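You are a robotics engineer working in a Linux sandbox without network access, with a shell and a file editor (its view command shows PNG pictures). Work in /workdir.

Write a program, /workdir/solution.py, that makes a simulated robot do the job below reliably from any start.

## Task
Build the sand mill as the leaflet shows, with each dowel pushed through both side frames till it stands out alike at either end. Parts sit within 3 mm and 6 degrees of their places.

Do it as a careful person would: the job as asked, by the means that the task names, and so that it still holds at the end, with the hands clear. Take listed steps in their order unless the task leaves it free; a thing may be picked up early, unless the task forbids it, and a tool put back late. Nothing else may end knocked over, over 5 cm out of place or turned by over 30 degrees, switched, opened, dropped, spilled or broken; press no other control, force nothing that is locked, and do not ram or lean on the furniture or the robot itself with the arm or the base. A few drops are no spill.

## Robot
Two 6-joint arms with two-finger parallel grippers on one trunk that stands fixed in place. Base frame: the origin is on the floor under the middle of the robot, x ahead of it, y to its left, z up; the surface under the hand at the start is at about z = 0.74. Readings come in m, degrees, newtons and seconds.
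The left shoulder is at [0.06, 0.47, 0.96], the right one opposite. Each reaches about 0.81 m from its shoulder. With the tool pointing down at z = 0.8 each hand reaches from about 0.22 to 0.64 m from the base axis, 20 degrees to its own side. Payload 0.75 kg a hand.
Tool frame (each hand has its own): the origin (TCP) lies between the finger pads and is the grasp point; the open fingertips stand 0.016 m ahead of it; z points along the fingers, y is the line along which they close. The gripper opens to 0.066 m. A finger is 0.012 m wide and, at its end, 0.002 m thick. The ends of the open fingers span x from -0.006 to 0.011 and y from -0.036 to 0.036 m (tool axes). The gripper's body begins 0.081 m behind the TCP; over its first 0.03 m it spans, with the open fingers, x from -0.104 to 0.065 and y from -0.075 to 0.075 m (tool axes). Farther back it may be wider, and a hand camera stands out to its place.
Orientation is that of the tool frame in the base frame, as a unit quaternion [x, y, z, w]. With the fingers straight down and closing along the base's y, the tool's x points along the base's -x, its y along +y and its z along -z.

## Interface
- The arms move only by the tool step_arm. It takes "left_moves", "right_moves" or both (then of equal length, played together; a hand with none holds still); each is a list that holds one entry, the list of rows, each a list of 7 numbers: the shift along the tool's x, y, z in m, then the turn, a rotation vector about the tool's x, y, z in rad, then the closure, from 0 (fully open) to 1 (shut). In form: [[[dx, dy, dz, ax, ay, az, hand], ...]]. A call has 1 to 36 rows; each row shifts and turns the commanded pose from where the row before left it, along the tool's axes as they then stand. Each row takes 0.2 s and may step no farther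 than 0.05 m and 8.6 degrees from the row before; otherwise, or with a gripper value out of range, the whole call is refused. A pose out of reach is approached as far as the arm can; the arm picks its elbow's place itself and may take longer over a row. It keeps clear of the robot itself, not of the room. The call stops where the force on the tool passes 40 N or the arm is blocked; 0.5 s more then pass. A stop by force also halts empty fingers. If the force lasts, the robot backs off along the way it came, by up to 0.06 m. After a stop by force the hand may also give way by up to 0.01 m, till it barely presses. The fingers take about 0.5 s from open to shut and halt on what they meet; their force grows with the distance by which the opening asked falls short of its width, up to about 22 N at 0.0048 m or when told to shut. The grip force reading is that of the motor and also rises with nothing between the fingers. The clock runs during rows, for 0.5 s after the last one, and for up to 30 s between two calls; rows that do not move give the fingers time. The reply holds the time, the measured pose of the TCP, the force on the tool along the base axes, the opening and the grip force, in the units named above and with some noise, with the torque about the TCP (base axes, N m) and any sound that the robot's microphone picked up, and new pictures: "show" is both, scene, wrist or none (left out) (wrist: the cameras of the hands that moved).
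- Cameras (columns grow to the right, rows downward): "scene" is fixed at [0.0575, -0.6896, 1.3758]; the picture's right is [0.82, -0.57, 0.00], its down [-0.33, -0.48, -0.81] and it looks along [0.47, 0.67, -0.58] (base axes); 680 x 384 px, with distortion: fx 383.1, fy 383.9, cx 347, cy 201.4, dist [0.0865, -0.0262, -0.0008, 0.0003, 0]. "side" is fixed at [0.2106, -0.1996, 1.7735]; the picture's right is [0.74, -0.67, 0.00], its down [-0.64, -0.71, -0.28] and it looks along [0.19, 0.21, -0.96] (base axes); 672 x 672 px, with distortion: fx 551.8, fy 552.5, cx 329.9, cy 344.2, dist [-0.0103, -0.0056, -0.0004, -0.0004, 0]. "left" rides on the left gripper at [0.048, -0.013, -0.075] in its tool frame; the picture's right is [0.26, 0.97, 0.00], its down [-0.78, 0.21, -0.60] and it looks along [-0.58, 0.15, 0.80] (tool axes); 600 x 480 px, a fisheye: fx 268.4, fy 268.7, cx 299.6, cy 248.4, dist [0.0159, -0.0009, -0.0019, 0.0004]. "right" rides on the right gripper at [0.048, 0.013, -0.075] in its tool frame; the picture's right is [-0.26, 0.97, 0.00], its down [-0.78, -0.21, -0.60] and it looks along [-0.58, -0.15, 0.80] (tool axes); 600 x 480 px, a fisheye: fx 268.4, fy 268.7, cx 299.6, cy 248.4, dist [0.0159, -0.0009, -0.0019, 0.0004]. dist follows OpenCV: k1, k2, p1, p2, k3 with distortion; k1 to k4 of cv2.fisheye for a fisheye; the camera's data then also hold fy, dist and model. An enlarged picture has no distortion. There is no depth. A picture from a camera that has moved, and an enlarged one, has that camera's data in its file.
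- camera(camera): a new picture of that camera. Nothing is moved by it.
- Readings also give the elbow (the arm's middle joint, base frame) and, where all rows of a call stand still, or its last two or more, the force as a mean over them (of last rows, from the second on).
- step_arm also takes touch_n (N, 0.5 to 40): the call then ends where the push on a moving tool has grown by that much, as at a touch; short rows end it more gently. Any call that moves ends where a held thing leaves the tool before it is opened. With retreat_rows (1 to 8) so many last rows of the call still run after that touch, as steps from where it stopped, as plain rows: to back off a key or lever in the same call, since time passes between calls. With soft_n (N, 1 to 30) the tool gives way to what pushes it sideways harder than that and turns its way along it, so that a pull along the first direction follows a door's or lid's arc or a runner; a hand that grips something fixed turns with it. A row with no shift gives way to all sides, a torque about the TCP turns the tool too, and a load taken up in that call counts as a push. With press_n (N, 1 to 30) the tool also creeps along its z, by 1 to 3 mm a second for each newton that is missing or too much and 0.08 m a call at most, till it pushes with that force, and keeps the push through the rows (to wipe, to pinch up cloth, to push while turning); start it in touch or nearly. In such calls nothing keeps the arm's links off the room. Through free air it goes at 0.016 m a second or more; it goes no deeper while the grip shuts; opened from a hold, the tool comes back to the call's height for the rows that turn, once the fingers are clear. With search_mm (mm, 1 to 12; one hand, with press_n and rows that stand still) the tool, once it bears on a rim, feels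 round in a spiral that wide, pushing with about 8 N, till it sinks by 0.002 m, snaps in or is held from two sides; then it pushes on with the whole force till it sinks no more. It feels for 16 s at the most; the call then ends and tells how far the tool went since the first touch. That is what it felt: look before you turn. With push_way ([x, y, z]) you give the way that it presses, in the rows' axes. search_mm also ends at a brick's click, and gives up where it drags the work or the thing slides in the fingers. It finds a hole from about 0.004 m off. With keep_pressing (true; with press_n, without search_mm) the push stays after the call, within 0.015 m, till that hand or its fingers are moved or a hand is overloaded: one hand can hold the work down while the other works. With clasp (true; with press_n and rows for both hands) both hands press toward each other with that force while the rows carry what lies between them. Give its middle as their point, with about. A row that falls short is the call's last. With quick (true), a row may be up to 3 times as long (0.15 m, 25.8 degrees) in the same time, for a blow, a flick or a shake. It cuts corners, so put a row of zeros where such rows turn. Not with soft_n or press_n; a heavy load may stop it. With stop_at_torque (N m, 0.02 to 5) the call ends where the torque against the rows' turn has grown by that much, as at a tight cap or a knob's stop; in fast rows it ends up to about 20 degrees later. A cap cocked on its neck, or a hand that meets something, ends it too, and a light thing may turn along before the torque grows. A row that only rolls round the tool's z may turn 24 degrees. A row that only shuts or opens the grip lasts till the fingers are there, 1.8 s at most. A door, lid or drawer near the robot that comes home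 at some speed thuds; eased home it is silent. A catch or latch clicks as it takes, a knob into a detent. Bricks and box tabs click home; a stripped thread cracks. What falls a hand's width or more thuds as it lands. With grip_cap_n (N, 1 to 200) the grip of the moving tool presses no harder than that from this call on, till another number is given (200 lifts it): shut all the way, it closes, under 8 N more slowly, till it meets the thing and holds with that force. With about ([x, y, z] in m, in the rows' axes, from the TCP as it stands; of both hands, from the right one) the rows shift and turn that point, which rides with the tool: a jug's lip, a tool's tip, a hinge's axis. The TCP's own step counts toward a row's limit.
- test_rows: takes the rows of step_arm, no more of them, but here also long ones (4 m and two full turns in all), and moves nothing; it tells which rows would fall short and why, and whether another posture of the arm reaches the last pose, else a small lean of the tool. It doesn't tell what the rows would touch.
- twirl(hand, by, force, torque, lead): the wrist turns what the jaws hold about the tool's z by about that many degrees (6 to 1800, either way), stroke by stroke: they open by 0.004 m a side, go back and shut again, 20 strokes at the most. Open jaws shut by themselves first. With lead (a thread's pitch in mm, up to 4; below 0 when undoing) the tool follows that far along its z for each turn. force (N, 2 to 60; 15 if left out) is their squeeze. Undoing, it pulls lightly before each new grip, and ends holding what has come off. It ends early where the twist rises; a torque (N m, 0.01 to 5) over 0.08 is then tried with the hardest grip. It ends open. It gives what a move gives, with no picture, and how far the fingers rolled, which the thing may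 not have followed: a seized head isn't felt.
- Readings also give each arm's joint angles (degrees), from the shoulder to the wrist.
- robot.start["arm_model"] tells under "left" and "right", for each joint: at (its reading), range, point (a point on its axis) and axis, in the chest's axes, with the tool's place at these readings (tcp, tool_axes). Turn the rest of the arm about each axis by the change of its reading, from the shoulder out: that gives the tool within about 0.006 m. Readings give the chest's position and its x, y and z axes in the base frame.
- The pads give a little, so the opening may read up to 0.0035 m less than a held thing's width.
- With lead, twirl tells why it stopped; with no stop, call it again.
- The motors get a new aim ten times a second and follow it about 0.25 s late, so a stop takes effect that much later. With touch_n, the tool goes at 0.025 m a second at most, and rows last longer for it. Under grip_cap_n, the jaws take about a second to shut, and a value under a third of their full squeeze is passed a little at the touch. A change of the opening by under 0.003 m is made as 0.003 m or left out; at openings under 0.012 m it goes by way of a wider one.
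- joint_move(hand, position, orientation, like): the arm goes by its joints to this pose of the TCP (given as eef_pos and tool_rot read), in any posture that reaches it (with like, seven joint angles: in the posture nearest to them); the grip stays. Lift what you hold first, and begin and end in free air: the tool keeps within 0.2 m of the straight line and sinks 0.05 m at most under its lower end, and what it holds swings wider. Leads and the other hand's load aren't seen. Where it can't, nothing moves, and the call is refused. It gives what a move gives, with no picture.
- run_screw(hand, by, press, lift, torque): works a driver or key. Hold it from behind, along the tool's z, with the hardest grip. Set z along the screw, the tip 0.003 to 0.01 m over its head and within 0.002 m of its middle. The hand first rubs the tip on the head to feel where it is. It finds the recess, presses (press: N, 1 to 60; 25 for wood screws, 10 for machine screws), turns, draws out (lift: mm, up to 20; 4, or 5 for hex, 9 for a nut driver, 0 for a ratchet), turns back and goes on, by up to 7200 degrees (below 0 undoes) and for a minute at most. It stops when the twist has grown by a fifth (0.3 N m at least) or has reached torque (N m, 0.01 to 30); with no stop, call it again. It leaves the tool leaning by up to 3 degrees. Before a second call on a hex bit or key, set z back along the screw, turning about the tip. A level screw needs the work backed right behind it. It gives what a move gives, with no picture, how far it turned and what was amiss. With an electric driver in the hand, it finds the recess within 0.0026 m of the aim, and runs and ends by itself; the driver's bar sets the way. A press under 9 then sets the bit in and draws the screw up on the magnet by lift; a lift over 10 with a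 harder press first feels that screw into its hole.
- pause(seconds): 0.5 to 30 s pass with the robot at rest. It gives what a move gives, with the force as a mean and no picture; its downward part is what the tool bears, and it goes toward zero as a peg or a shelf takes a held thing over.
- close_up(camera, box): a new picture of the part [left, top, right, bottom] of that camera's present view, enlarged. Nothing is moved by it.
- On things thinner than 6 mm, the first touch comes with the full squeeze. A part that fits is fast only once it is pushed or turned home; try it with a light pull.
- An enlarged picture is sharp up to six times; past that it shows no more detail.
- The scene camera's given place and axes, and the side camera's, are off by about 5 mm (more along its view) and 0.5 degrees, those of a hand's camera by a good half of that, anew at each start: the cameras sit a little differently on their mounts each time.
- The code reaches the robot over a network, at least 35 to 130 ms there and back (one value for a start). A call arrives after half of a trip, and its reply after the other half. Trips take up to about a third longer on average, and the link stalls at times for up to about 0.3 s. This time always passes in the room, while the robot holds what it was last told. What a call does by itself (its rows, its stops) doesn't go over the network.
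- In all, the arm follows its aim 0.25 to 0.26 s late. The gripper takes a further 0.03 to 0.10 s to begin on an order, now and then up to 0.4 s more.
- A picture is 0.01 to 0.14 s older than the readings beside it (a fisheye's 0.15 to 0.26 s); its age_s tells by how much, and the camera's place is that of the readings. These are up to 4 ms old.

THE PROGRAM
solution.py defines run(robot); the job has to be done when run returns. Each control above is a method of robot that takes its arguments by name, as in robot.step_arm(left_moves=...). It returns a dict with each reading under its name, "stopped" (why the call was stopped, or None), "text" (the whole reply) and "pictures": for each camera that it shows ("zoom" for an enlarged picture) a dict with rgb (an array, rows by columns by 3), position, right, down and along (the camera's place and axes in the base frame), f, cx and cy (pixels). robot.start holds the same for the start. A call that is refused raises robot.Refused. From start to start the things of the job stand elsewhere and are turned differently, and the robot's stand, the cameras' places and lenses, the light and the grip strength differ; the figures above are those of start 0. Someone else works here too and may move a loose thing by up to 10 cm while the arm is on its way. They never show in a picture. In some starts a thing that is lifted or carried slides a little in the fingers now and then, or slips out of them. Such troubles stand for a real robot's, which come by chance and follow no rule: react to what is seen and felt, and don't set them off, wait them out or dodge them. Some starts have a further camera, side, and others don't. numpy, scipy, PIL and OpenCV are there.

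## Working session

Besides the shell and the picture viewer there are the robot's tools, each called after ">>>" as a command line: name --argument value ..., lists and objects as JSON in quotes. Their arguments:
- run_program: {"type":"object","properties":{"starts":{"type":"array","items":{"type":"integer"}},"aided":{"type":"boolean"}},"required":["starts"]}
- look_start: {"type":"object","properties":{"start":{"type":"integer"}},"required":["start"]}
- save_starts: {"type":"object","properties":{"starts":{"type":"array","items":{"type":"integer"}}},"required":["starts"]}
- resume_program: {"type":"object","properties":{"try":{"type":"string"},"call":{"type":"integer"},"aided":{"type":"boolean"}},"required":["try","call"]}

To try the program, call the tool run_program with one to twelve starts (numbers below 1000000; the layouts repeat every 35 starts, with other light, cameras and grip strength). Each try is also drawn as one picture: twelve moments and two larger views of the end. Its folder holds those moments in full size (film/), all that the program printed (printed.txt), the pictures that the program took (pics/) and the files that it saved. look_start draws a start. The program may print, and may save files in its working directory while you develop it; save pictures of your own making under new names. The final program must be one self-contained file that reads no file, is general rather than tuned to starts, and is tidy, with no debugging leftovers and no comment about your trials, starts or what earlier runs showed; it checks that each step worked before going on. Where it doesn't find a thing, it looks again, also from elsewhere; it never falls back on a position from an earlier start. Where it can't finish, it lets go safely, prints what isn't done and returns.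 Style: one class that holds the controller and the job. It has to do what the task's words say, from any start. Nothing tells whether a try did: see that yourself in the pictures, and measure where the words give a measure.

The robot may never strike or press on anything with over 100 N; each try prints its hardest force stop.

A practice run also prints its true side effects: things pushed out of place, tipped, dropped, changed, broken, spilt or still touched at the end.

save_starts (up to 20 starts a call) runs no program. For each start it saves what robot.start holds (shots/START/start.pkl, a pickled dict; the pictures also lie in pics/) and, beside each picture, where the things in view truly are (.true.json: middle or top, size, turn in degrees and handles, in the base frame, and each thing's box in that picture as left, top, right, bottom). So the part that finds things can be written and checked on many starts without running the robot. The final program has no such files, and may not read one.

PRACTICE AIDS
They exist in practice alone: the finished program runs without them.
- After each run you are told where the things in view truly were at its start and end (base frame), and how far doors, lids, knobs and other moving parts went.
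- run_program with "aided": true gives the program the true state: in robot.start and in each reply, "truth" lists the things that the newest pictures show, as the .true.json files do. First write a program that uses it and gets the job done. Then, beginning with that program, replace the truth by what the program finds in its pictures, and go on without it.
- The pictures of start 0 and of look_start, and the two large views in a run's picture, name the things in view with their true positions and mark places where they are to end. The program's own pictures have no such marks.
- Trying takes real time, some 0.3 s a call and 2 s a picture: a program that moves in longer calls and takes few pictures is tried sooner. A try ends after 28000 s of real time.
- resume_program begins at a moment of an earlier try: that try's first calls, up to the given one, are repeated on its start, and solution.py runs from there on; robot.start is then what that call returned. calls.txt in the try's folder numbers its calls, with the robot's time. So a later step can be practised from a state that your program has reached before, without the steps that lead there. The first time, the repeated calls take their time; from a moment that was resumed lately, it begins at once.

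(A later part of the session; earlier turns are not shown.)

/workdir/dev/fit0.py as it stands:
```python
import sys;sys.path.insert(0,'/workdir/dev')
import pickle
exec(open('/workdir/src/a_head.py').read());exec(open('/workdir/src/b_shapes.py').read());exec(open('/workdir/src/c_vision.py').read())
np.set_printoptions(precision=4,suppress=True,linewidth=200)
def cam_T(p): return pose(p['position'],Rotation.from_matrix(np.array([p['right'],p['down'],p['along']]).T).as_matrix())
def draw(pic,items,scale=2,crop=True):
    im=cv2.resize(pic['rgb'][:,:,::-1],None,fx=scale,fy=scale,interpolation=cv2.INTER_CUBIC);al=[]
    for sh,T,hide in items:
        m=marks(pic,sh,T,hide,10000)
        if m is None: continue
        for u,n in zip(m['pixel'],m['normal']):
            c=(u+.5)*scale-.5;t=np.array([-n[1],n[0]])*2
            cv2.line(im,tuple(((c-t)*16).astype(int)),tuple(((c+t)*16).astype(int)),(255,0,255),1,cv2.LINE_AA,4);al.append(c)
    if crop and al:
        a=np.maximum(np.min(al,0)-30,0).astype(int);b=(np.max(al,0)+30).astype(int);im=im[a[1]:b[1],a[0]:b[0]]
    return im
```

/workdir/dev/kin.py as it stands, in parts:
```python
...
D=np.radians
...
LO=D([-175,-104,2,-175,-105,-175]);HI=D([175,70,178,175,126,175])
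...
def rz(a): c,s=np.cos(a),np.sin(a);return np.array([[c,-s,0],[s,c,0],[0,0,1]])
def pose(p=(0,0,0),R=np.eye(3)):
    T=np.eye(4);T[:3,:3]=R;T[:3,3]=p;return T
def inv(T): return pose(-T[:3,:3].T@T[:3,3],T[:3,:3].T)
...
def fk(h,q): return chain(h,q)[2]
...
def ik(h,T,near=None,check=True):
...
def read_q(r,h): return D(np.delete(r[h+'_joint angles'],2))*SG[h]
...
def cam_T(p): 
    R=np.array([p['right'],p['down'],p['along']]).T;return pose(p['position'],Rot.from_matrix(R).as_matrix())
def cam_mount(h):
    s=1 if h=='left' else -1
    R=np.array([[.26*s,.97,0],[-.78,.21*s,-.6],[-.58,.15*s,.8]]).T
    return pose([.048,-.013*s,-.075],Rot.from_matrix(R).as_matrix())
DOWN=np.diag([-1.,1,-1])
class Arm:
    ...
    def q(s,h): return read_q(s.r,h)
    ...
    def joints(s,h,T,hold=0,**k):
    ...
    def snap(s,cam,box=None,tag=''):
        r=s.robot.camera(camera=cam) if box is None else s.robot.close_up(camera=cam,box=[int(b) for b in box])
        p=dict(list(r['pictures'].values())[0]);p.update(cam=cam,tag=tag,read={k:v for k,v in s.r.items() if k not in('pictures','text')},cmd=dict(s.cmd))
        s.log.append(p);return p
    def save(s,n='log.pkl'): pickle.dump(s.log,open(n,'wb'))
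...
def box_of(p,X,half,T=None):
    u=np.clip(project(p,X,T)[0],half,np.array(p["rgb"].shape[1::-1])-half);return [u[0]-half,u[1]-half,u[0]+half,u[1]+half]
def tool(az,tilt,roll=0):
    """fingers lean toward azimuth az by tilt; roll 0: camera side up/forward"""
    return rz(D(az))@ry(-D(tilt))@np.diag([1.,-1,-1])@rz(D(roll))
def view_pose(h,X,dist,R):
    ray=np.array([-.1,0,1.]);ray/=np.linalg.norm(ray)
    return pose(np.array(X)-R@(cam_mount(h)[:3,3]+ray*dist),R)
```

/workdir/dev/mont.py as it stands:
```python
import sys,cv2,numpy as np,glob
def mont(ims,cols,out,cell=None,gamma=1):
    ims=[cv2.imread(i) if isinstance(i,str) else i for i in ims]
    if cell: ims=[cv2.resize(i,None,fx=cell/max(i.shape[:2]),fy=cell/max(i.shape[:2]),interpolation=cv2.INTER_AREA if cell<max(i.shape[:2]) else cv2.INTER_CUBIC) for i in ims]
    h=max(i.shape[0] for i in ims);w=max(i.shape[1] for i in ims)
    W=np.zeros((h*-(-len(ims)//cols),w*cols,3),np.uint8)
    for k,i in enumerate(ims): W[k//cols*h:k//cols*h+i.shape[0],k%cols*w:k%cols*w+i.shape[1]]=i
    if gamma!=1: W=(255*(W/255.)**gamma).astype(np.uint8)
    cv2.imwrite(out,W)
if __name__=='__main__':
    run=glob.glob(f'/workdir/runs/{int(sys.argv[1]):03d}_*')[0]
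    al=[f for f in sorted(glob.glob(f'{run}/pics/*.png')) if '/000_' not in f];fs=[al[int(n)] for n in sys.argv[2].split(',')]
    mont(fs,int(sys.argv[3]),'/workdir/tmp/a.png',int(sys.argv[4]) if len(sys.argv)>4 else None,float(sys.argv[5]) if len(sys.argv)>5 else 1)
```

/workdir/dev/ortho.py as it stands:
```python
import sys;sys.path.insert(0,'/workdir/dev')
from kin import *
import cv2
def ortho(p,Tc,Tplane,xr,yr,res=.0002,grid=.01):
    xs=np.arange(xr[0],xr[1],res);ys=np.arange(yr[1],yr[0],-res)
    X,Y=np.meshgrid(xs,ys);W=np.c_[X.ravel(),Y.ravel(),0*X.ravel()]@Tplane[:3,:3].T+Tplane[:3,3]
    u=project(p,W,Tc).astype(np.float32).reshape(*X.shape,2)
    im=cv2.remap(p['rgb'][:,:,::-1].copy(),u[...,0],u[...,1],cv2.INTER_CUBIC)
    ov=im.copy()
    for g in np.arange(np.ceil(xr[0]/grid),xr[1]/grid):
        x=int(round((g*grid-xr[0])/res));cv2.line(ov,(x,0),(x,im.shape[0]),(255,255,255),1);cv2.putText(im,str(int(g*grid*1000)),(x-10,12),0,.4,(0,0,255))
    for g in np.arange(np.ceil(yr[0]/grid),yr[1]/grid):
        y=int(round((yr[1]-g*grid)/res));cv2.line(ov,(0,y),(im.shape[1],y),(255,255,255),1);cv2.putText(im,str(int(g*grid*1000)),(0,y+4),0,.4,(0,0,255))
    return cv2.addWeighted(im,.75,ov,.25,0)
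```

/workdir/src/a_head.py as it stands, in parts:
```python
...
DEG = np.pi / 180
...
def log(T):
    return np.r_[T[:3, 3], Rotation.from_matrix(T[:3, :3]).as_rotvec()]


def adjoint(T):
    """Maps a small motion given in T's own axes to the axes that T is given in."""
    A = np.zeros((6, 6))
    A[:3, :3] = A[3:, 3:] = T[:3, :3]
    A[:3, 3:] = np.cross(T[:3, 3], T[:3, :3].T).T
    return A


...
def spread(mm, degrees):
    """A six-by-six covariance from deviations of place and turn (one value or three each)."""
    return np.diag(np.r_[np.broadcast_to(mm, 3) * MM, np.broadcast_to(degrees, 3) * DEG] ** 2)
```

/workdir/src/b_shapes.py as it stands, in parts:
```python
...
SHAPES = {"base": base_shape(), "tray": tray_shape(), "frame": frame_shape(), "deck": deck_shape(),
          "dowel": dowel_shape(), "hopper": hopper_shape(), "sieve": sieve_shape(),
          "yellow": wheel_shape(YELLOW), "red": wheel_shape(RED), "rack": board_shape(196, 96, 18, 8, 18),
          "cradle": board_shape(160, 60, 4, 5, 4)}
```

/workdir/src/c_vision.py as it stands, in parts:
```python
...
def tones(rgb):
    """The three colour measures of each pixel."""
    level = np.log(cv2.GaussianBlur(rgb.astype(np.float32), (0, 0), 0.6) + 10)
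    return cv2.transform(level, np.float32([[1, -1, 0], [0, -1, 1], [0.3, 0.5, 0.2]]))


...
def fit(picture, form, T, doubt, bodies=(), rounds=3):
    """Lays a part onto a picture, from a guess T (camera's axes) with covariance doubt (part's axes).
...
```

View /workdir/tmp/a.png

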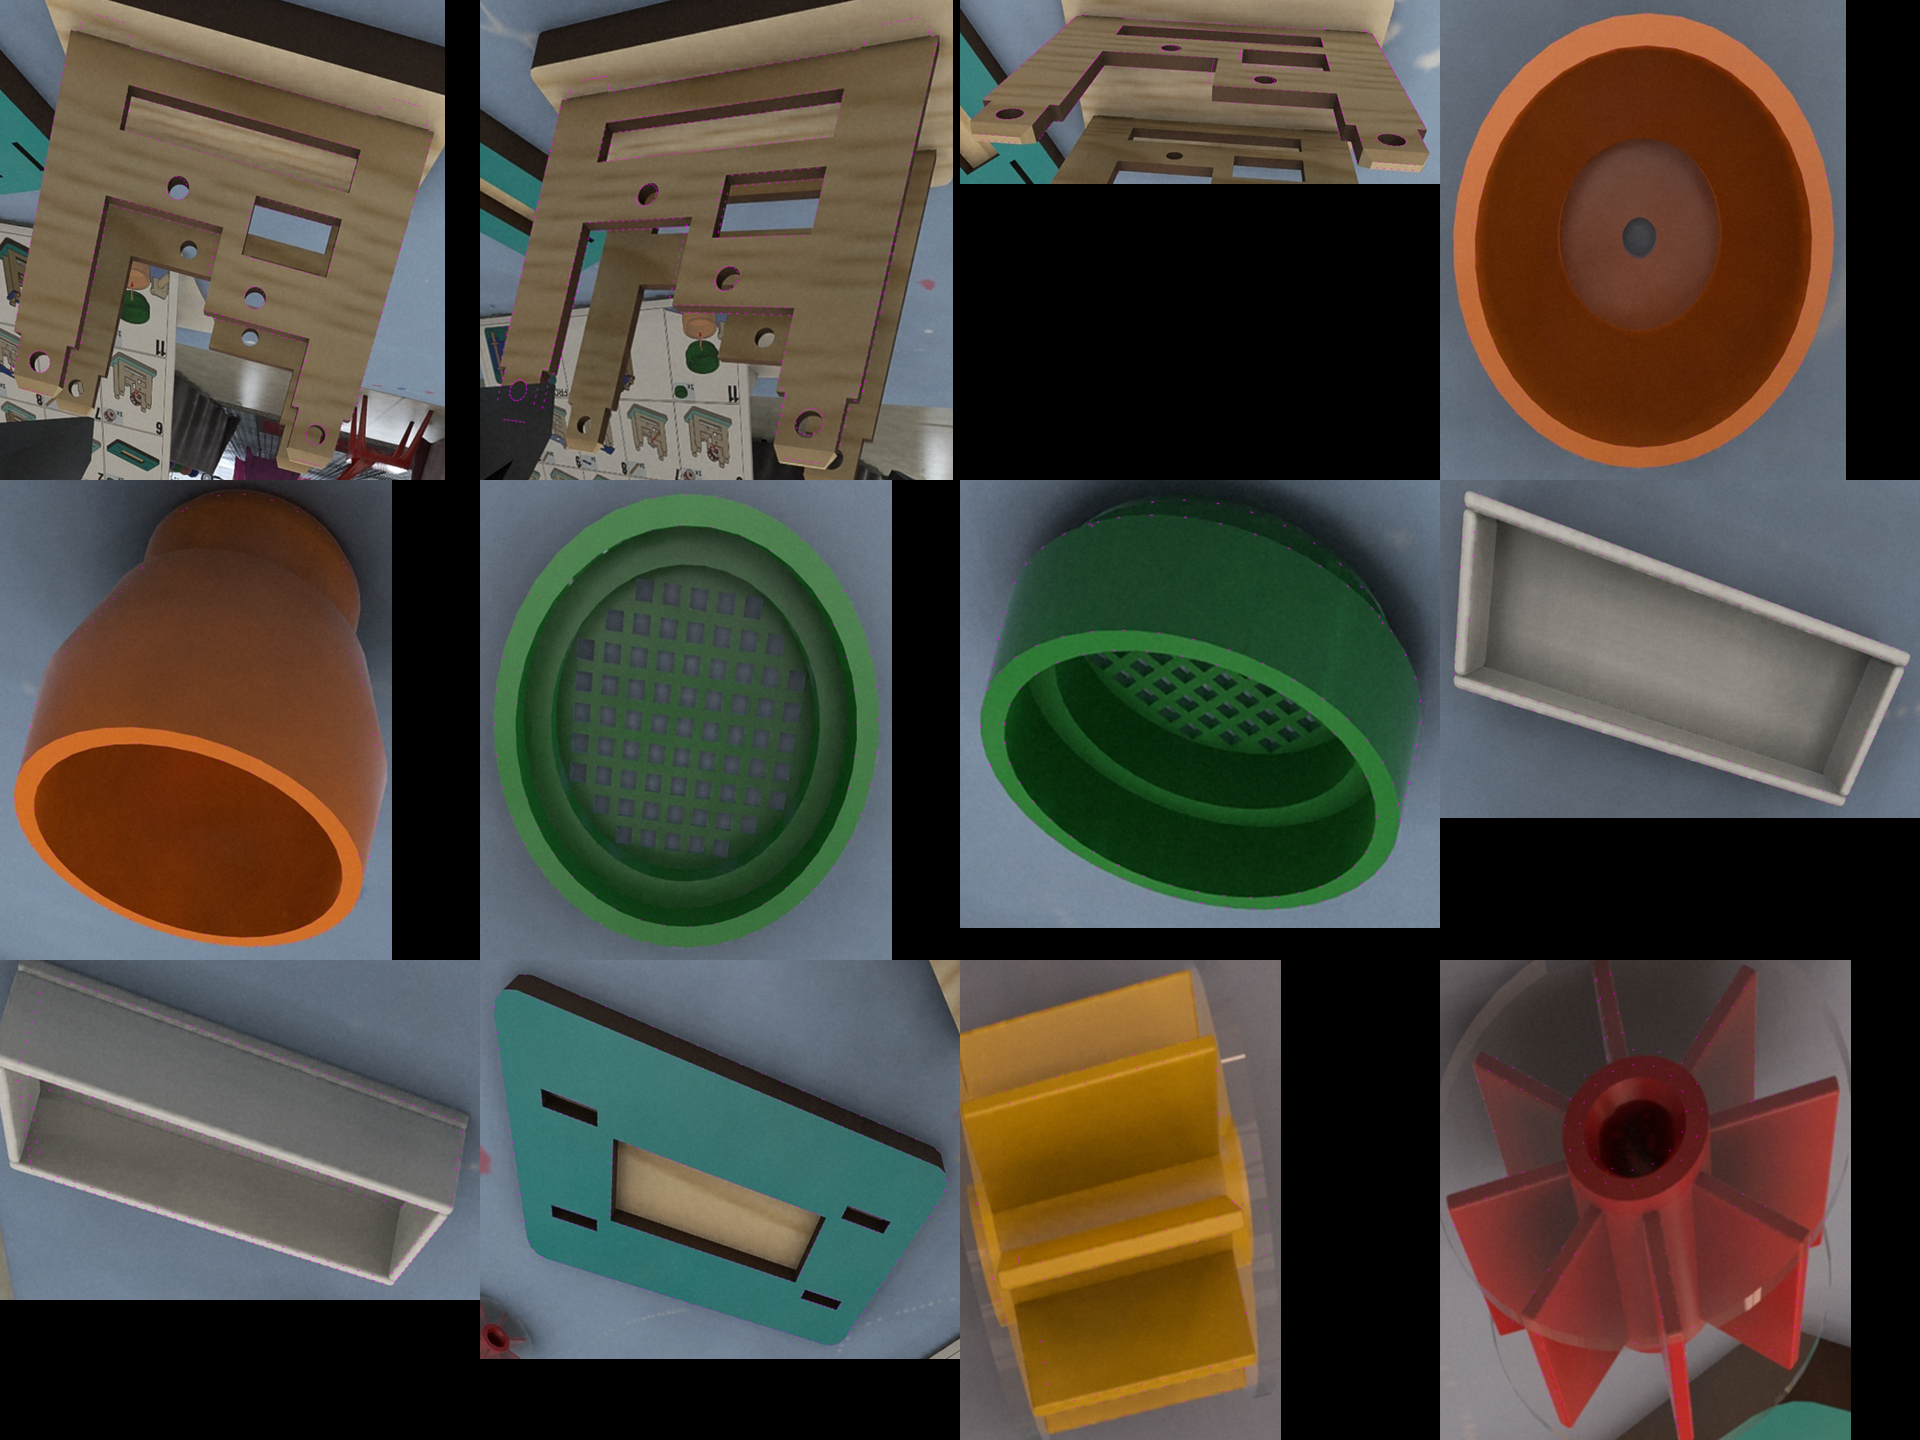

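```bash
cd /workdir; cat > tmp/o4.py <<'EOF'
import sys;sys.path.insert(0,'/workdir/dev')
from ortho import *
from mont import mont
ims=[]
for s,z in((0,.833),(2,.833),(0,.74),(2,.74),(4,.74),(10,.74)):
    p=pickle.load(open(f'shots/{s}/start.pkl','rb'))['pictures']['side']
    ims.append(ortho(p,cam_T(p),pose([0,0,z],rz(D(-90))),(-.65,.65),(0,1.05),.002,.1))
mont(ims,3,'tmp/a.png',gamma=.7)
EOF
python3 tmp/o4.py
cat > solution.py <<'EOF'
import sys;sys.path.insert(0,'/workdir/dev')
from kin import *
def run(robot):
    a=Arm(robot);P=robot.start['pictures']
    B=[t for t in robot.start['truth'] if t['name']=='mill base'][0] if isinstance(robot.start['truth'],list) else None
    print(B);X=np.array(B['centre'])+[0,0,.009]
    rng=np.random.default_rng(0)
    pts=np.array([[0,.04,.016],[0,-.04,.016],[.066,0,-.08],[-.104,0,-.09],[-.104,0,-.13],[0,.08,-.08],[0,-.08,-.08],[0,0,-.2]])
    def ok(h,q):
        T=fk(h,q);W=pts@T[:3,:3].T+T[:3,3]
        return W[:,2].min()>.83 and not np.any((W[:,1]>.17)&(W[:,2]<.97)) and W[:,0].max()<.62 and not np.any((W[:,0]<.26)&(W[:,2]<.93))
    for h,o in(('right','left'),('left','right')):
        a.joints(o,pose([.25,.42 if o=='left' else -.42,1.1],DOWN))
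        n=0
        while n<32:
            R=tool(rng.uniform(-180,180),rng.uniform(0,65),rng.uniform(-180,180))
            T=view_pose(h,X+rng.uniform(-.03,.03,3)*[1,1,0],rng.uniform(.2,.3),R)
            q0=ik(h,a.cmd[h],a.q(h),False);q=ik(h,T,q0)
            if q is None or q[4]<.2 or np.any(q>HI-.05) or np.any(q<LO+.05): continue
            if not all(ok(h,q0+(q-q0)*f) for f in np.linspace(0,1,20)[2:]): continue
            a.joints(h,T,hold=2);a.snap(h,tag='base');n+=1
            if a.r['stopped']: break
        for c in('side','scene'): a.snap(c,box_of(P[c],X,70),tag='base')
    a.log[0]['B']=B
    a.save()
EOF
```

```text
(no output)
```

View /workdir/tmp/a.png

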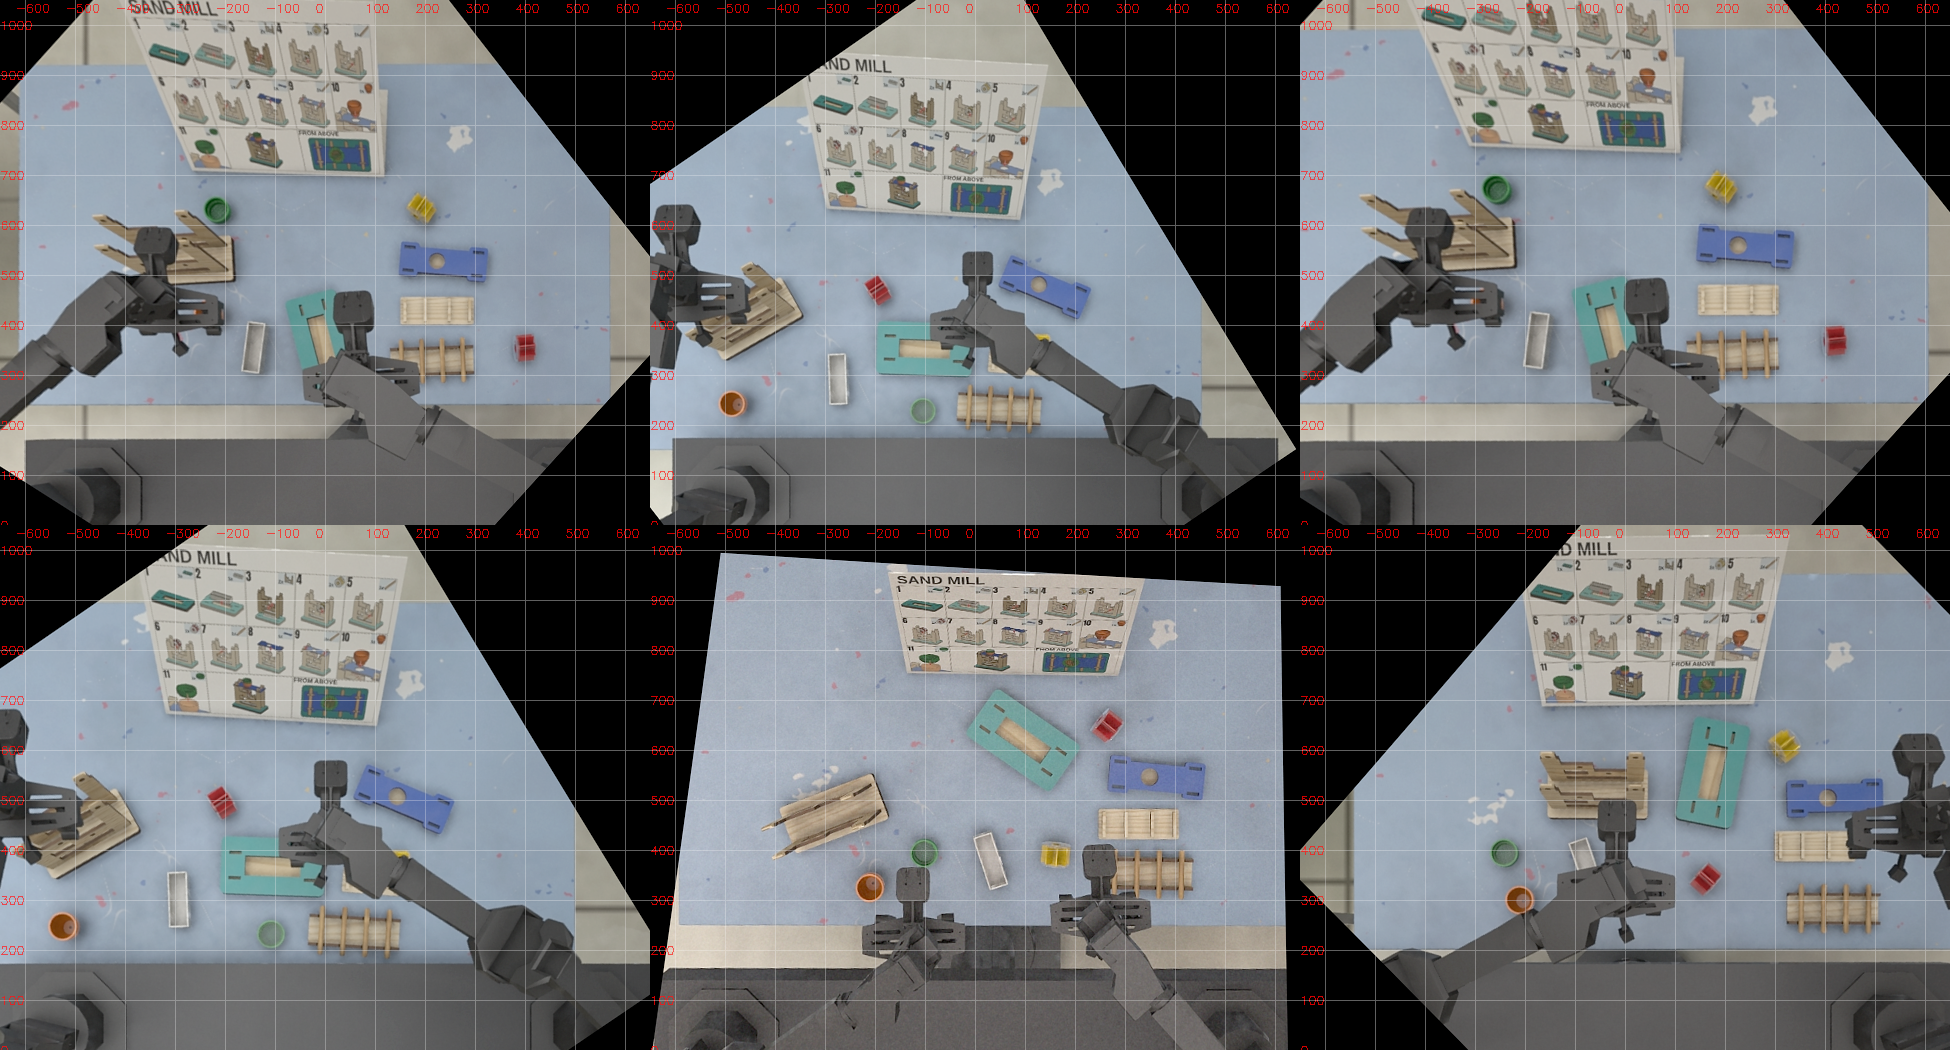

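>>> run_program --starts '[0,7,19]' --aided true

```text
start 0: the program ran to its end; ended at 292 s after 137 calls; force stops 0; side effects: none; picture: runs/009_start0/film.png
truly, at the start (base frame, m): mill base middle [0.388, 0.029, 0.749], turned 15.0 degrees; catch tray middle [0.372, 0.173, 0.753], turned -7.0 degrees; side frame middle [0.589, 0.322, 0.836], turned -87.0 degrees; side frame middle [0.535, 0.319, 0.836], turned -87.0 degrees; paddle wheel middle [0.666, -0.186, 0.768], turned 56.0 degrees; paddle wheel middle [0.37, -0.406, 0.768], turned 6.0 degrees; dowel middle [0.342, -0.143, 0.755], turned -88.0 degrees; dowel middle [0.343, -0.187, 0.755], turned -88.0 degrees; dowel middle [0.345, -0.231, 0.755], turned -88.0 degrees; dowel middle [0.346, -0.275, 0.755], turned -88.0 degrees; top deck middle [0.558, -0.233, 0.755], turned -95.0 degrees; sand hopper middle [0.441, 0.264, 0.762], turned -77.0 degrees; sand sieve middle [0.67, 0.255, 0.75], turned -85.0 degrees; frame rack middle [0.562, 0.32, 0.749], turned -87.0 degrees; dowel rest middle [0.344, -0.209, 0.748], turned -88.0 degrees; wheel cradle middle [0.455, -0.22, 0.745], turned -90.0 degrees
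truly, at the end (base frame, m): mill base middle [0.388, 0.029, 0.749], turned 15.0 degrees; catch tray middle [0.372, 0.173, 0.753], turned -7.0 degrees; side frame middle [0.589, 0.322, 0.836], turned -87.0 degrees; side frame middle [0.535, 0.319, 0.836], turned -87.0 degrees; paddle wheel middle [0.666, -0.186, 0.768], turned 56.0 degrees; paddle wheel middle [0.37, -0.406, 0.768], turned 6.0 degrees; dowel middle [0.342, -0.143, 0.755], turned -88.0 degrees; dowel middle [0.343, -0.187, 0.755], turned -88.0 degrees; dowel middle [0.345, -0.231, 0.755], turned -88.0 degrees; dowel middle [0.346, -0.275, 0.755], turned -88.0 degrees; top deck middle [0.558, -0.233, 0.755], turned -95.0 degrees; sand hopper middle [0.441, 0.264, 0.762], turned -77.0 degrees; sand sieve middle [0.67, 0.255, 0.75], turned -85.0 degrees; frame rack middle [0.562, 0.32, 0.749], turned -87.0 degrees; dowel rest middle [0.344, -0.209, 0.748], turned -88.0 degrees; wheel cradle middle [0.455, -0.22, 0.745], turned -90.0 degrees
{'name': 'mill base', 'centre': [0.388, 0.029, 0.749], 'size': [0.204, 0.112, 0.018], 'yaw': 15.0, 'tilt': 0, 'foot_top_z': [0.74, 0.758]}

start 7: the program ran to its end; ended at 286 s after 136 calls; force stops 0; side effects: none; picture: runs/009_start7/film.png
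truly, at the start (base frame, m): mill base middle [0.391, 0.02, 0.749], turned -89.0 degrees; catch tray middle [0.264, 0.18, 0.753], turned -102.0 degrees; side frame middle [0.503, 0.336, 0.836], turned -84.0 degrees; side frame middle [0.449, 0.33, 0.836], turned -84.0 degrees; paddle wheel middle [0.609, 0.155, 0.768], turned -78.0 degrees; paddle wheel middle [0.447, -0.332, 0.769], turned 107.0 degrees; dowel middle [0.266, -0.122, 0.755], turned -89.0 degrees; dowel middle [0.267, -0.166, 0.755], turned -89.0 degrees; dowel middle [0.268, -0.21, 0.755], turned -89.0 degrees; dowel middle [0.269, -0.254, 0.755], turned -89.0 degrees; top deck middle [0.551, -0.169, 0.755], turned -115.0 degrees; sand hopper middle [0.375, 0.174, 0.762], turned -77.0 degrees; sand sieve middle [0.625, 0.352, 0.75], turned -73.0 degrees; frame rack middle [0.476, 0.333, 0.749], turned -84.0 degrees; dowel rest middle [0.267, -0.188, 0.748], turned -89.0 degrees; wheel cradle middle [0.395, -0.206, 0.745], turned -83.0 degrees
truly, at the end (base frame, m): mill base middle [0.391, 0.02, 0.749], turned -89.0 degrees; catch tray middle [0.264, 0.18, 0.753], turned -102.0 degrees; side frame middle [0.503, 0.336, 0.836], turned -84.0 degrees; side frame middle [0.449, 0.33, 0.836], turned -84.0 degrees; paddle wheel middle [0.609, 0.155, 0.768], turned -78.0 degrees; paddle wheel middle [0.447, -0.332, 0.769], turned 107.0 degrees; dowel middle [0.266, -0.122, 0.755], turned -89.0 degrees; dowel middle [0.267, -0.166, 0.755], turned -89.0 degrees; dowel middle [0.268, -0.21, 0.755], turned -89.0 degrees; dowel middle [0.269, -0.254, 0.755], turned -89.0 degrees; top deck middle [0.551, -0.169, 0.755], turned -115.0 degrees; sand hopper middle [0.375, 0.174, 0.762], turned -77.0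 degrees; sand sieve middle [0.625, 0.352, 0.75], turned -73.0 degrees; wheel cradle middle [0.395, -0.206, 0.745], turned -83.0 degrees; dowel rest middle [0.267, -0.188, 0.748], turned -89.0 degrees; deck rest middle [0.551, -0.169, 0.746], turned -115.0 degrees
{'name': 'mill base', 'centre': [0.391, 0.02, 0.749], 'size': [0.204, 0.112, 0.018], 'yaw': -89.0, 'tilt': 0, 'foot_top_z': [0.74, 0.758]}

start 19: the program ran to its end; ended at 283 s after 135 calls; force stops 0; side effects: none; picture: runs/009_start19/film.png
truly, at the start (base frame, m): mill base middle [0.376, -0.041, 0.749], turned -129.0 degrees; catch tray middle [0.306, 0.166, 0.753], turned 172.0 degrees; side frame middle [0.527, 0.292, 0.836], turned -95.0 degrees; side frame middle [0.473, 0.297, 0.836], turned -95.0 degrees; paddle wheel middle [0.398, -0.397, 0.768], turned 14.0 degrees; paddle wheel middle [0.586, -0.111, 0.768], turned -5.0 degrees; dowel middle [0.288, -0.238, 0.755], turned -89.0 degrees; dowel middle [0.288, -0.282, 0.755], turned -89.0 degrees; dowel middle [0.289, -0.326, 0.755], turned -89.0 degrees; dowel middle [0.289, -0.37, 0.755], turned -89.0 degrees; top deck middle [0.547, -0.258, 0.755], turned -97.0 degrees; sand hopper middle [0.335, 0.25, 0.762], turned 45.0 degrees; sand sieve middle [0.233, 0.295, 0.75], turned -72.0 degrees; dowel rest middle [0.289, -0.303, 0.748], turned -89.0 degrees; wheel cradle middle [0.405, -0.27, 0.745], turned -90.0 degrees; frame rack middle [0.5, 0.294, 0.749], turned -95.0 degrees
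truly, at the end (base frame, m): mill base middle [0.376, -0.041, 0.749], turned -129.0 degrees; catch tray middle [0.306, 0.166, 0.753], turned 172.0 degrees; side frame middle [0.527, 0.292, 0.836], turned -95.0 degrees; side frame middle [0.473, 0.297, 0.836], turned -95.0 degrees; paddle wheel middle [0.398, -0.397, 0.768], turned 14.0 degrees; paddle wheel middle [0.586, -0.111, 0.768], turned -5.0 degrees; dowel middle [0.288, -0.238, 0.755], turned -89.0 degrees; dowel middle [0.288, -0.282, 0.755], turned -89.0 degrees; dowel middle [0.289, -0.326, 0.755], turned -89.0 degrees; dowel middle [0.289, -0.37, 0.755], turned -89.0 degrees; top deck middle [0.547, -0.258, 0.755], turned -97.0 degrees; sand hopper middle [0.335, 0.25, 0.762], turned 45.0 degrees; sand sieve middle [0.233, 0.295, 0.75], turned -72.0 degrees; wheel cradle middle [0.405, -0.27, 0.745], turned -90.0 degrees; frame rack middle [0.5, 0.294, 0.749], turned -95.0 degrees; dowel rest middle [0.289, -0.303, 0.748], turned -89.0 degrees
{'name': 'mill base', 'centre': [0.376, -0.041, 0.749], 'size': [0.204, 0.112, 0.018], 'yaw': -129.0, 'tilt': 0, 'foot_top_z': [0.74, 0.758]}
```

```bash
cd /workdir
cat > tmp/k1.py <<'EOF'
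import sys;sys.path.insert(0,'/workdir/dev')
from fit0 import *
import kin
def prep(p):
    p['tone']=tones(p['rgb'])
    hsv=p['rgb'].astype(float);m=(hsv[...,2]>hsv[...,0]*.93)&(hsv[...,2]<hsv[...,0]*1.5)&(hsv[...,1]>80)&(hsv[...,1]<hsv[...,2]*1.02)
    p['tone']-=np.median(p['tone'][m],0)
out={}
for s in (0,7,19):
    L=pickle.load(open(f'runs/009_start{s}/log.pkl','rb'));B=L[0]['B']
    W=pose(np.array(B['centre'])+[0,0,.009],rz(B['yaw']*DEG));D=[]
    for p in L:
        prep(p)
        T=inv(cam_T(p))@W;A=adjoint(inv(T));C=A@spread(7,3)@A.T+spread(1,1)
        r=fit(p,SHAPES['base'],T,C,rounds=4)
        if r is None: continue
        h=p['cam'];Tc=W@inv(r['pose'])
        if h in kin.SH:
            M=kin.cam_mount(h);Tr=cam_T(p)@inv(M);Tt=Tc@inv(M)
            e=log(inv(Tr)@Tt)
            if s==0: print(h,'%.2f'%r['share'],np.round(np.degrees(kin.read_q(p['read'],h))),np.round(e*[1e3,1e3,1e3,57.3,57.3,57.3],1))
        D.append(dict(h=h,Tcb=r['pose'],H=r['matrix'],share=r['share'],read=p['read'],Tread=cam_T(p),cmd=p['cmd'],W=W))
    out[s]=D;print(s,np.round([d['share'] for d in D],2))
pickle.dump(out,open('tmp/kin.pkl','wb'))
EOF
python3 tmp/k1.py
```

```text
right 0.86 [60. 30. 71. -4. 62. 27.] [-3.8  1.1  5.8  1.5 -1.5 -4.6]
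right 0.74 [ 43.  29.  93.  38.  37. -90.] [-2.3  0.4  8.1  0.4  1.4 -5. ]
right 0.80 [ 55.  44.  55.   5.  71. -78.] [-4.2 -3.7  7.3  1.1  1.9 -4.2]
right 0.82 [ 68.  43.  61. -14.  62. -74.] [-6.4 -4.2  5.7  1.5  1.6 -4.5]
right 0.84 [  65.   35.   73.  -15.   60. -162.] [ 0.4 -5.1  5.  -1.4  1.2 -4.7]
right 0.77 [  44.   32.   73.   27.   69. -142.] [-1.7 -1.7  9.3 -1.6  1.7 -4.1]
right 0.78 [  35.   46.   62.   46.   68. -109.] [ 0.2 -0.1 10.7 -0.4  2.3 -3.9]
right 0.84 [  62.   32.   71.   -7.   68. -134.] [-1.5 -5.2  6.  -0.8  1.9 -4.4]
right 0.74 [32. 53. 47. 40. 90. 74.] [-5.8 -1.  10.4  0.7 -2.6 -3. ]
right 0.85 [  65.   44.   57.   -6.   76. -162.] [ 0.3 -3.5  5.9 -1.6  1.2 -4.1]
right 0.76 [  34.   12.  125.   95.   31. -128.] [ 2.4  3.8  5.9 -0.6  1.8 -5. ]
right 0.78 [ 36.  27.  91.  43.  51. -52.] [ 0.2 -2.3  8.6  1.5  1.2 -4.6]
right 0.83 [ 53.  43.  51.   6.  86. 160.] [-1.  -0.3  7.6 -2.   0.  -3.7]
right 0.79 [ 30.  32.  82.  40.  63. -11.] [-2.  -4.2  8.8  2.4  0.1 -4.2]
right 0.75 [ 59.   5. 119. -12.  18.  44.] [-1.   3.8  4.7 -0.2 -0.8 -5.6]
right 0.84 [ 74.  32.  69. -27.  70.  89.] [-0.8  3.2  3.4 -0.8 -2.2 -4.5]
right 0.82 [38. 41. 56. 25. 78. 86.] [-4.9 -1.5  9.5 -0.3 -2.1 -3.8]
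right 0.87 [ 65.  56.  15. -14. 111.  75.] [-0.5  1.8  4.8 -0.  -2.7 -2.8]
right 0.82 [ 66.  47.  42. -12.  84. -24.] [-6.3 -2.   5.1  2.4 -0.  -3.8]
right 0.78 [ 41.  14. 110.  40.  37.  95.] [-4.1 -2.9  7.  -0.2 -1.6 -5. ]
right 0.76 [ 47.  49.  34.  13.  92. -38.] [-4.2 -3.2  8.6  2.1  0.7 -3.4]
right 0.74 [39. 41. 62. 26. 74. 23.] [-4.7 -1.5  8.9  2.4 -1.1 -3.9]
right 0.83 [ 62.  37.  65. -11.  74. 171.] [ 1.5 -2.   5.2 -2.   0.2 -4.2]
right 0.79 [31. 26. 95. 48. 50. 25.] [-2.6 -4.7  8.2  2.  -1.2 -4.5]
right 0.84 [ 48.  52.  41.  16.  83. -17.] [-4.7 -3.1  8.7  2.3  0.2 -3.7]
right 0.82 [  59.   52.   40.   -0.   83. -149.] [-1.1 -4.1  7.  -1.4  1.6 -3.8]
right 0.84 [50. 46. 54.  7. 68. 25.] [-4.   0.5  7.2  1.9 -1.3 -4.3]
right 0.81 [ 66.  53.  33. -14.  92. -10.] [-6.9 -0.5  4.7  2.6 -0.5 -3.6]
right 0.74 [43. 49. 54. 20. 70. 20.] [-4.1 -1.5  8.7  2.1 -1.  -4.1]
right 0.86 [ 63.  31.  84.  -8.  50. 164.] [ 0.4 -3.3  6.  -1.6  0.1 -5. ]
right 0.84 [ 73.  39.  53. -24.  78.  -6.] [-7.7 -0.3  3.3  2.3 -0.7 -4.1]
right 0.86 [54. 45. 39. -0. 83. 14.] [-4.6 -0.1  6.7  1.8 -1.3 -3.8]
left 0.87 [ -65.   19.   86.   19.   64. -157.] [ 2.9 -1.3  2.2  2.5 -0.2 -0.1]
left 0.96 [-42.  16.  91. -19.  56.  28.] [-0.3 -1.3  7.7 -2.4  0.5  0.4]
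left 0.86 [ -52.   32.   70.    0.   72. -126.] [ 1.3 -1.2  4.4  1.8 -2.2 -0.3]
left 0.85 [ -36.   50.   42.  -22.   99. -127.] [-0.6 -1.4  9.3  1.9 -2.7 -2. ]
left 0.87 [-52.  41.  55.  -1.  86. -95.] [-0.6 -2.2  4.6  0.7 -3.1 -1.2]
left 0.87 [-49.  44.  51.  -8.  84.  52.] [-2.6  0.4  6.1 -2.5  1.6 -1. ]
left 0.88 [-55.  49.  43.   0.  88.  44.] [-3.8  1.4  4.2 -2.7  1.2 -1.2]
left 0.91 [-75.  21. 100.  47.  49. -78.] [-5.3 -9.9 -0.6  0.6 -2.6  0.6]
left 0.94 [-46.  10. 104.  -7.  45. -46.] [ 0.7 -2.2  5.3 -1.3 -1.9  0.8]
left 0.87 [-63.  35.  69.   6.  72. 145.] [ 1.2  2.8  3.2  1.5  2.  -0.4]
left 0.93 [-76.  21.  99.  43.  53.  51.] [-5.9  8.7 -0.9 -2.5  0.6  0.5]
left 0.91 [-53.  25.  77.   2.  71. -82.] [-1.1 -2.2  4.3  0.2 -3.  -0.4]
left 0.88 [-53.  46.  52.  -0.  83.  18.] [-4.1 -0.4  4.6 -3.3 -0.1 -0.9]
left 0.89 [ -48.   58.   24.   -3.  107. -103.] [ 1.3 -2.   4.8  1.1 -3.2 -2.3]
left 0.91 [-38.  51.  32. -22.  97.  89.] [-1.8  0.5  8.6 -0.7  2.9 -1.9]
left 0.90 [ -67.   27.   88.   27.   61. -127.] [ 2.5 -5.7  0.4  2.  -1.7  0.1]
left 0.86 [ -51.   36.   52.   -7.   90. -150.] [ 1.  -1.   6.   2.6 -1.4 -1.4]
left 0.86 [-50.  37.  51.  -2.  90. -93.] [-1.  -2.9  5.   0.4 -3.1 -1.4]
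left 0.91 [-66.  14. 103.  18.  43. 146.] [1.2 5.5 2.9 0.7 1.5 0.9]
left 0.85 [-44.  49.  28.  -6. 106. -65.] [-1.8 -0.4  6.1 -0.5 -3.  -2.3]
left 0.89 [-67.  10. 106.  26.  48. 152.] [3.7 4.  2.  0.9 1.6 0.7]
left 0.89 [-44.  52.  34. -10.  96.  31.] [-3.   0.3  6.5 -3.   0.8 -1.7]
left 0.90 [ -62.   34.   59.   13.   88. -103.] [-0.6 -4.1  1.6  1.2 -3.  -1.3]
left 0.89 [-51.  55.  28.  -4. 100.  12.] [-4.1 -0.4  5.1 -3.2 -0.3 -1.9]
left 0.90 [-47.  13.  95.  -5.  58. -63.] [-0.4 -1.4  5.2 -0.9 -2.6  0.2]
left 0.84 [-43.  33.  69. -19.  76.  80.] [-0.4 -0.7  8.6 -1.2  2.3 -0.6]
left 0.87 [-47.  53.  36.  -4.  98. -77.] [-1.2 -2.5  5.3 -0.3 -3.3 -1.9]
left 0.89 [-58.  43.  46.   0.  93. 148.] [ 1.3  1.9  4.1  1.9  1.8 -1.5]
left 0.90 [-54.  42.  48.   1.  91.  22.] [-4.3  1.5  4.7 -3.1 -0.1 -1.3]
left 0.90 [ -65.   34.   78.   23.   71. -157.] [ 3.7 -2.9  0.3  2.8 -0.5 -0.3]
left 0.81 [-47.  30.  85. -12.  56. -83.] [ 0.4  0.1  6.7  0.1 -2.6  0.3]
left 0.90 [-41.  37.  63. -15.  76. -58.] [-1.2  0.7  8.2 -1.2 -3.  -0.7]
0 [0.86 0.74 0.8  0.82 0.84 0.77 0.78 0.84 0.74 0.85 0.76 0.78 0.83 0.79 0.75 0.84 0.82 0.87 0.82 0.78 0.76 0.74 0.83 0.79 0.84 0.82 0.84 0.81 0.74 0.86 0.84 0.86 0.38 0.85 0.87 0.96 0.86 0.85 0.87
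 0.87 0.88 0.91 0.94 0.87 0.93 0.91 0.88 0.89 0.91 0.9  0.86 0.86 0.91 0.85 0.89 0.89 0.9  0.89 0.9  0.84 0.87 0.89 0.9  0.9  0.81 0.9  0.86 0.79]
7 [0.81 0.86 0.83 0.9  0.85 0.88 0.87 0.84 0.89 0.82 0.87 0.85 0.84 0.86 0.83 0.86 0.84 0.85 0.79 0.87 0.81 0.85 0.83 0.89 0.82 0.84 0.78 0.86 0.88 0.86 0.79 0.87 0.67 0.95 0.92 0.87 0.84 0.84 0.87
 0.88 0.87 0.52 0.94 0.87 0.84 0.88 0.84 0.85 0.88 0.81 0.85 0.91 0.88 0.86 0.93 0.89 0.91 0.87 0.84 0.86 0.89 0.88 0.88 0.92 0.89 0.89 0.34 0.71]
19 [0.89 0.85 0.89 0.89 0.84 0.86 0.91 0.85 0.88 0.89 0.85 0.88 0.86 0.84 0.84 0.85 0.87 0.83 0.88 0.87 0.87 0.91 0.92 0.86 0.84 0.89 0.91 0.88 0.9  0.87 0.8  0.88 0.89 0.94 0.89 0.85 0.82 0.87 0.85
 0.83 0.89 0.86 0.81 0.8  0.86 0.92 0.83 0.87 0.89 0.9  0.89 0.91 0.87 0.9  0.81 0.87 0.89 0.86 0.84 0.86 0.87 0.83 0.89 0.88 0.88 0.85 0.75 0.54]
```

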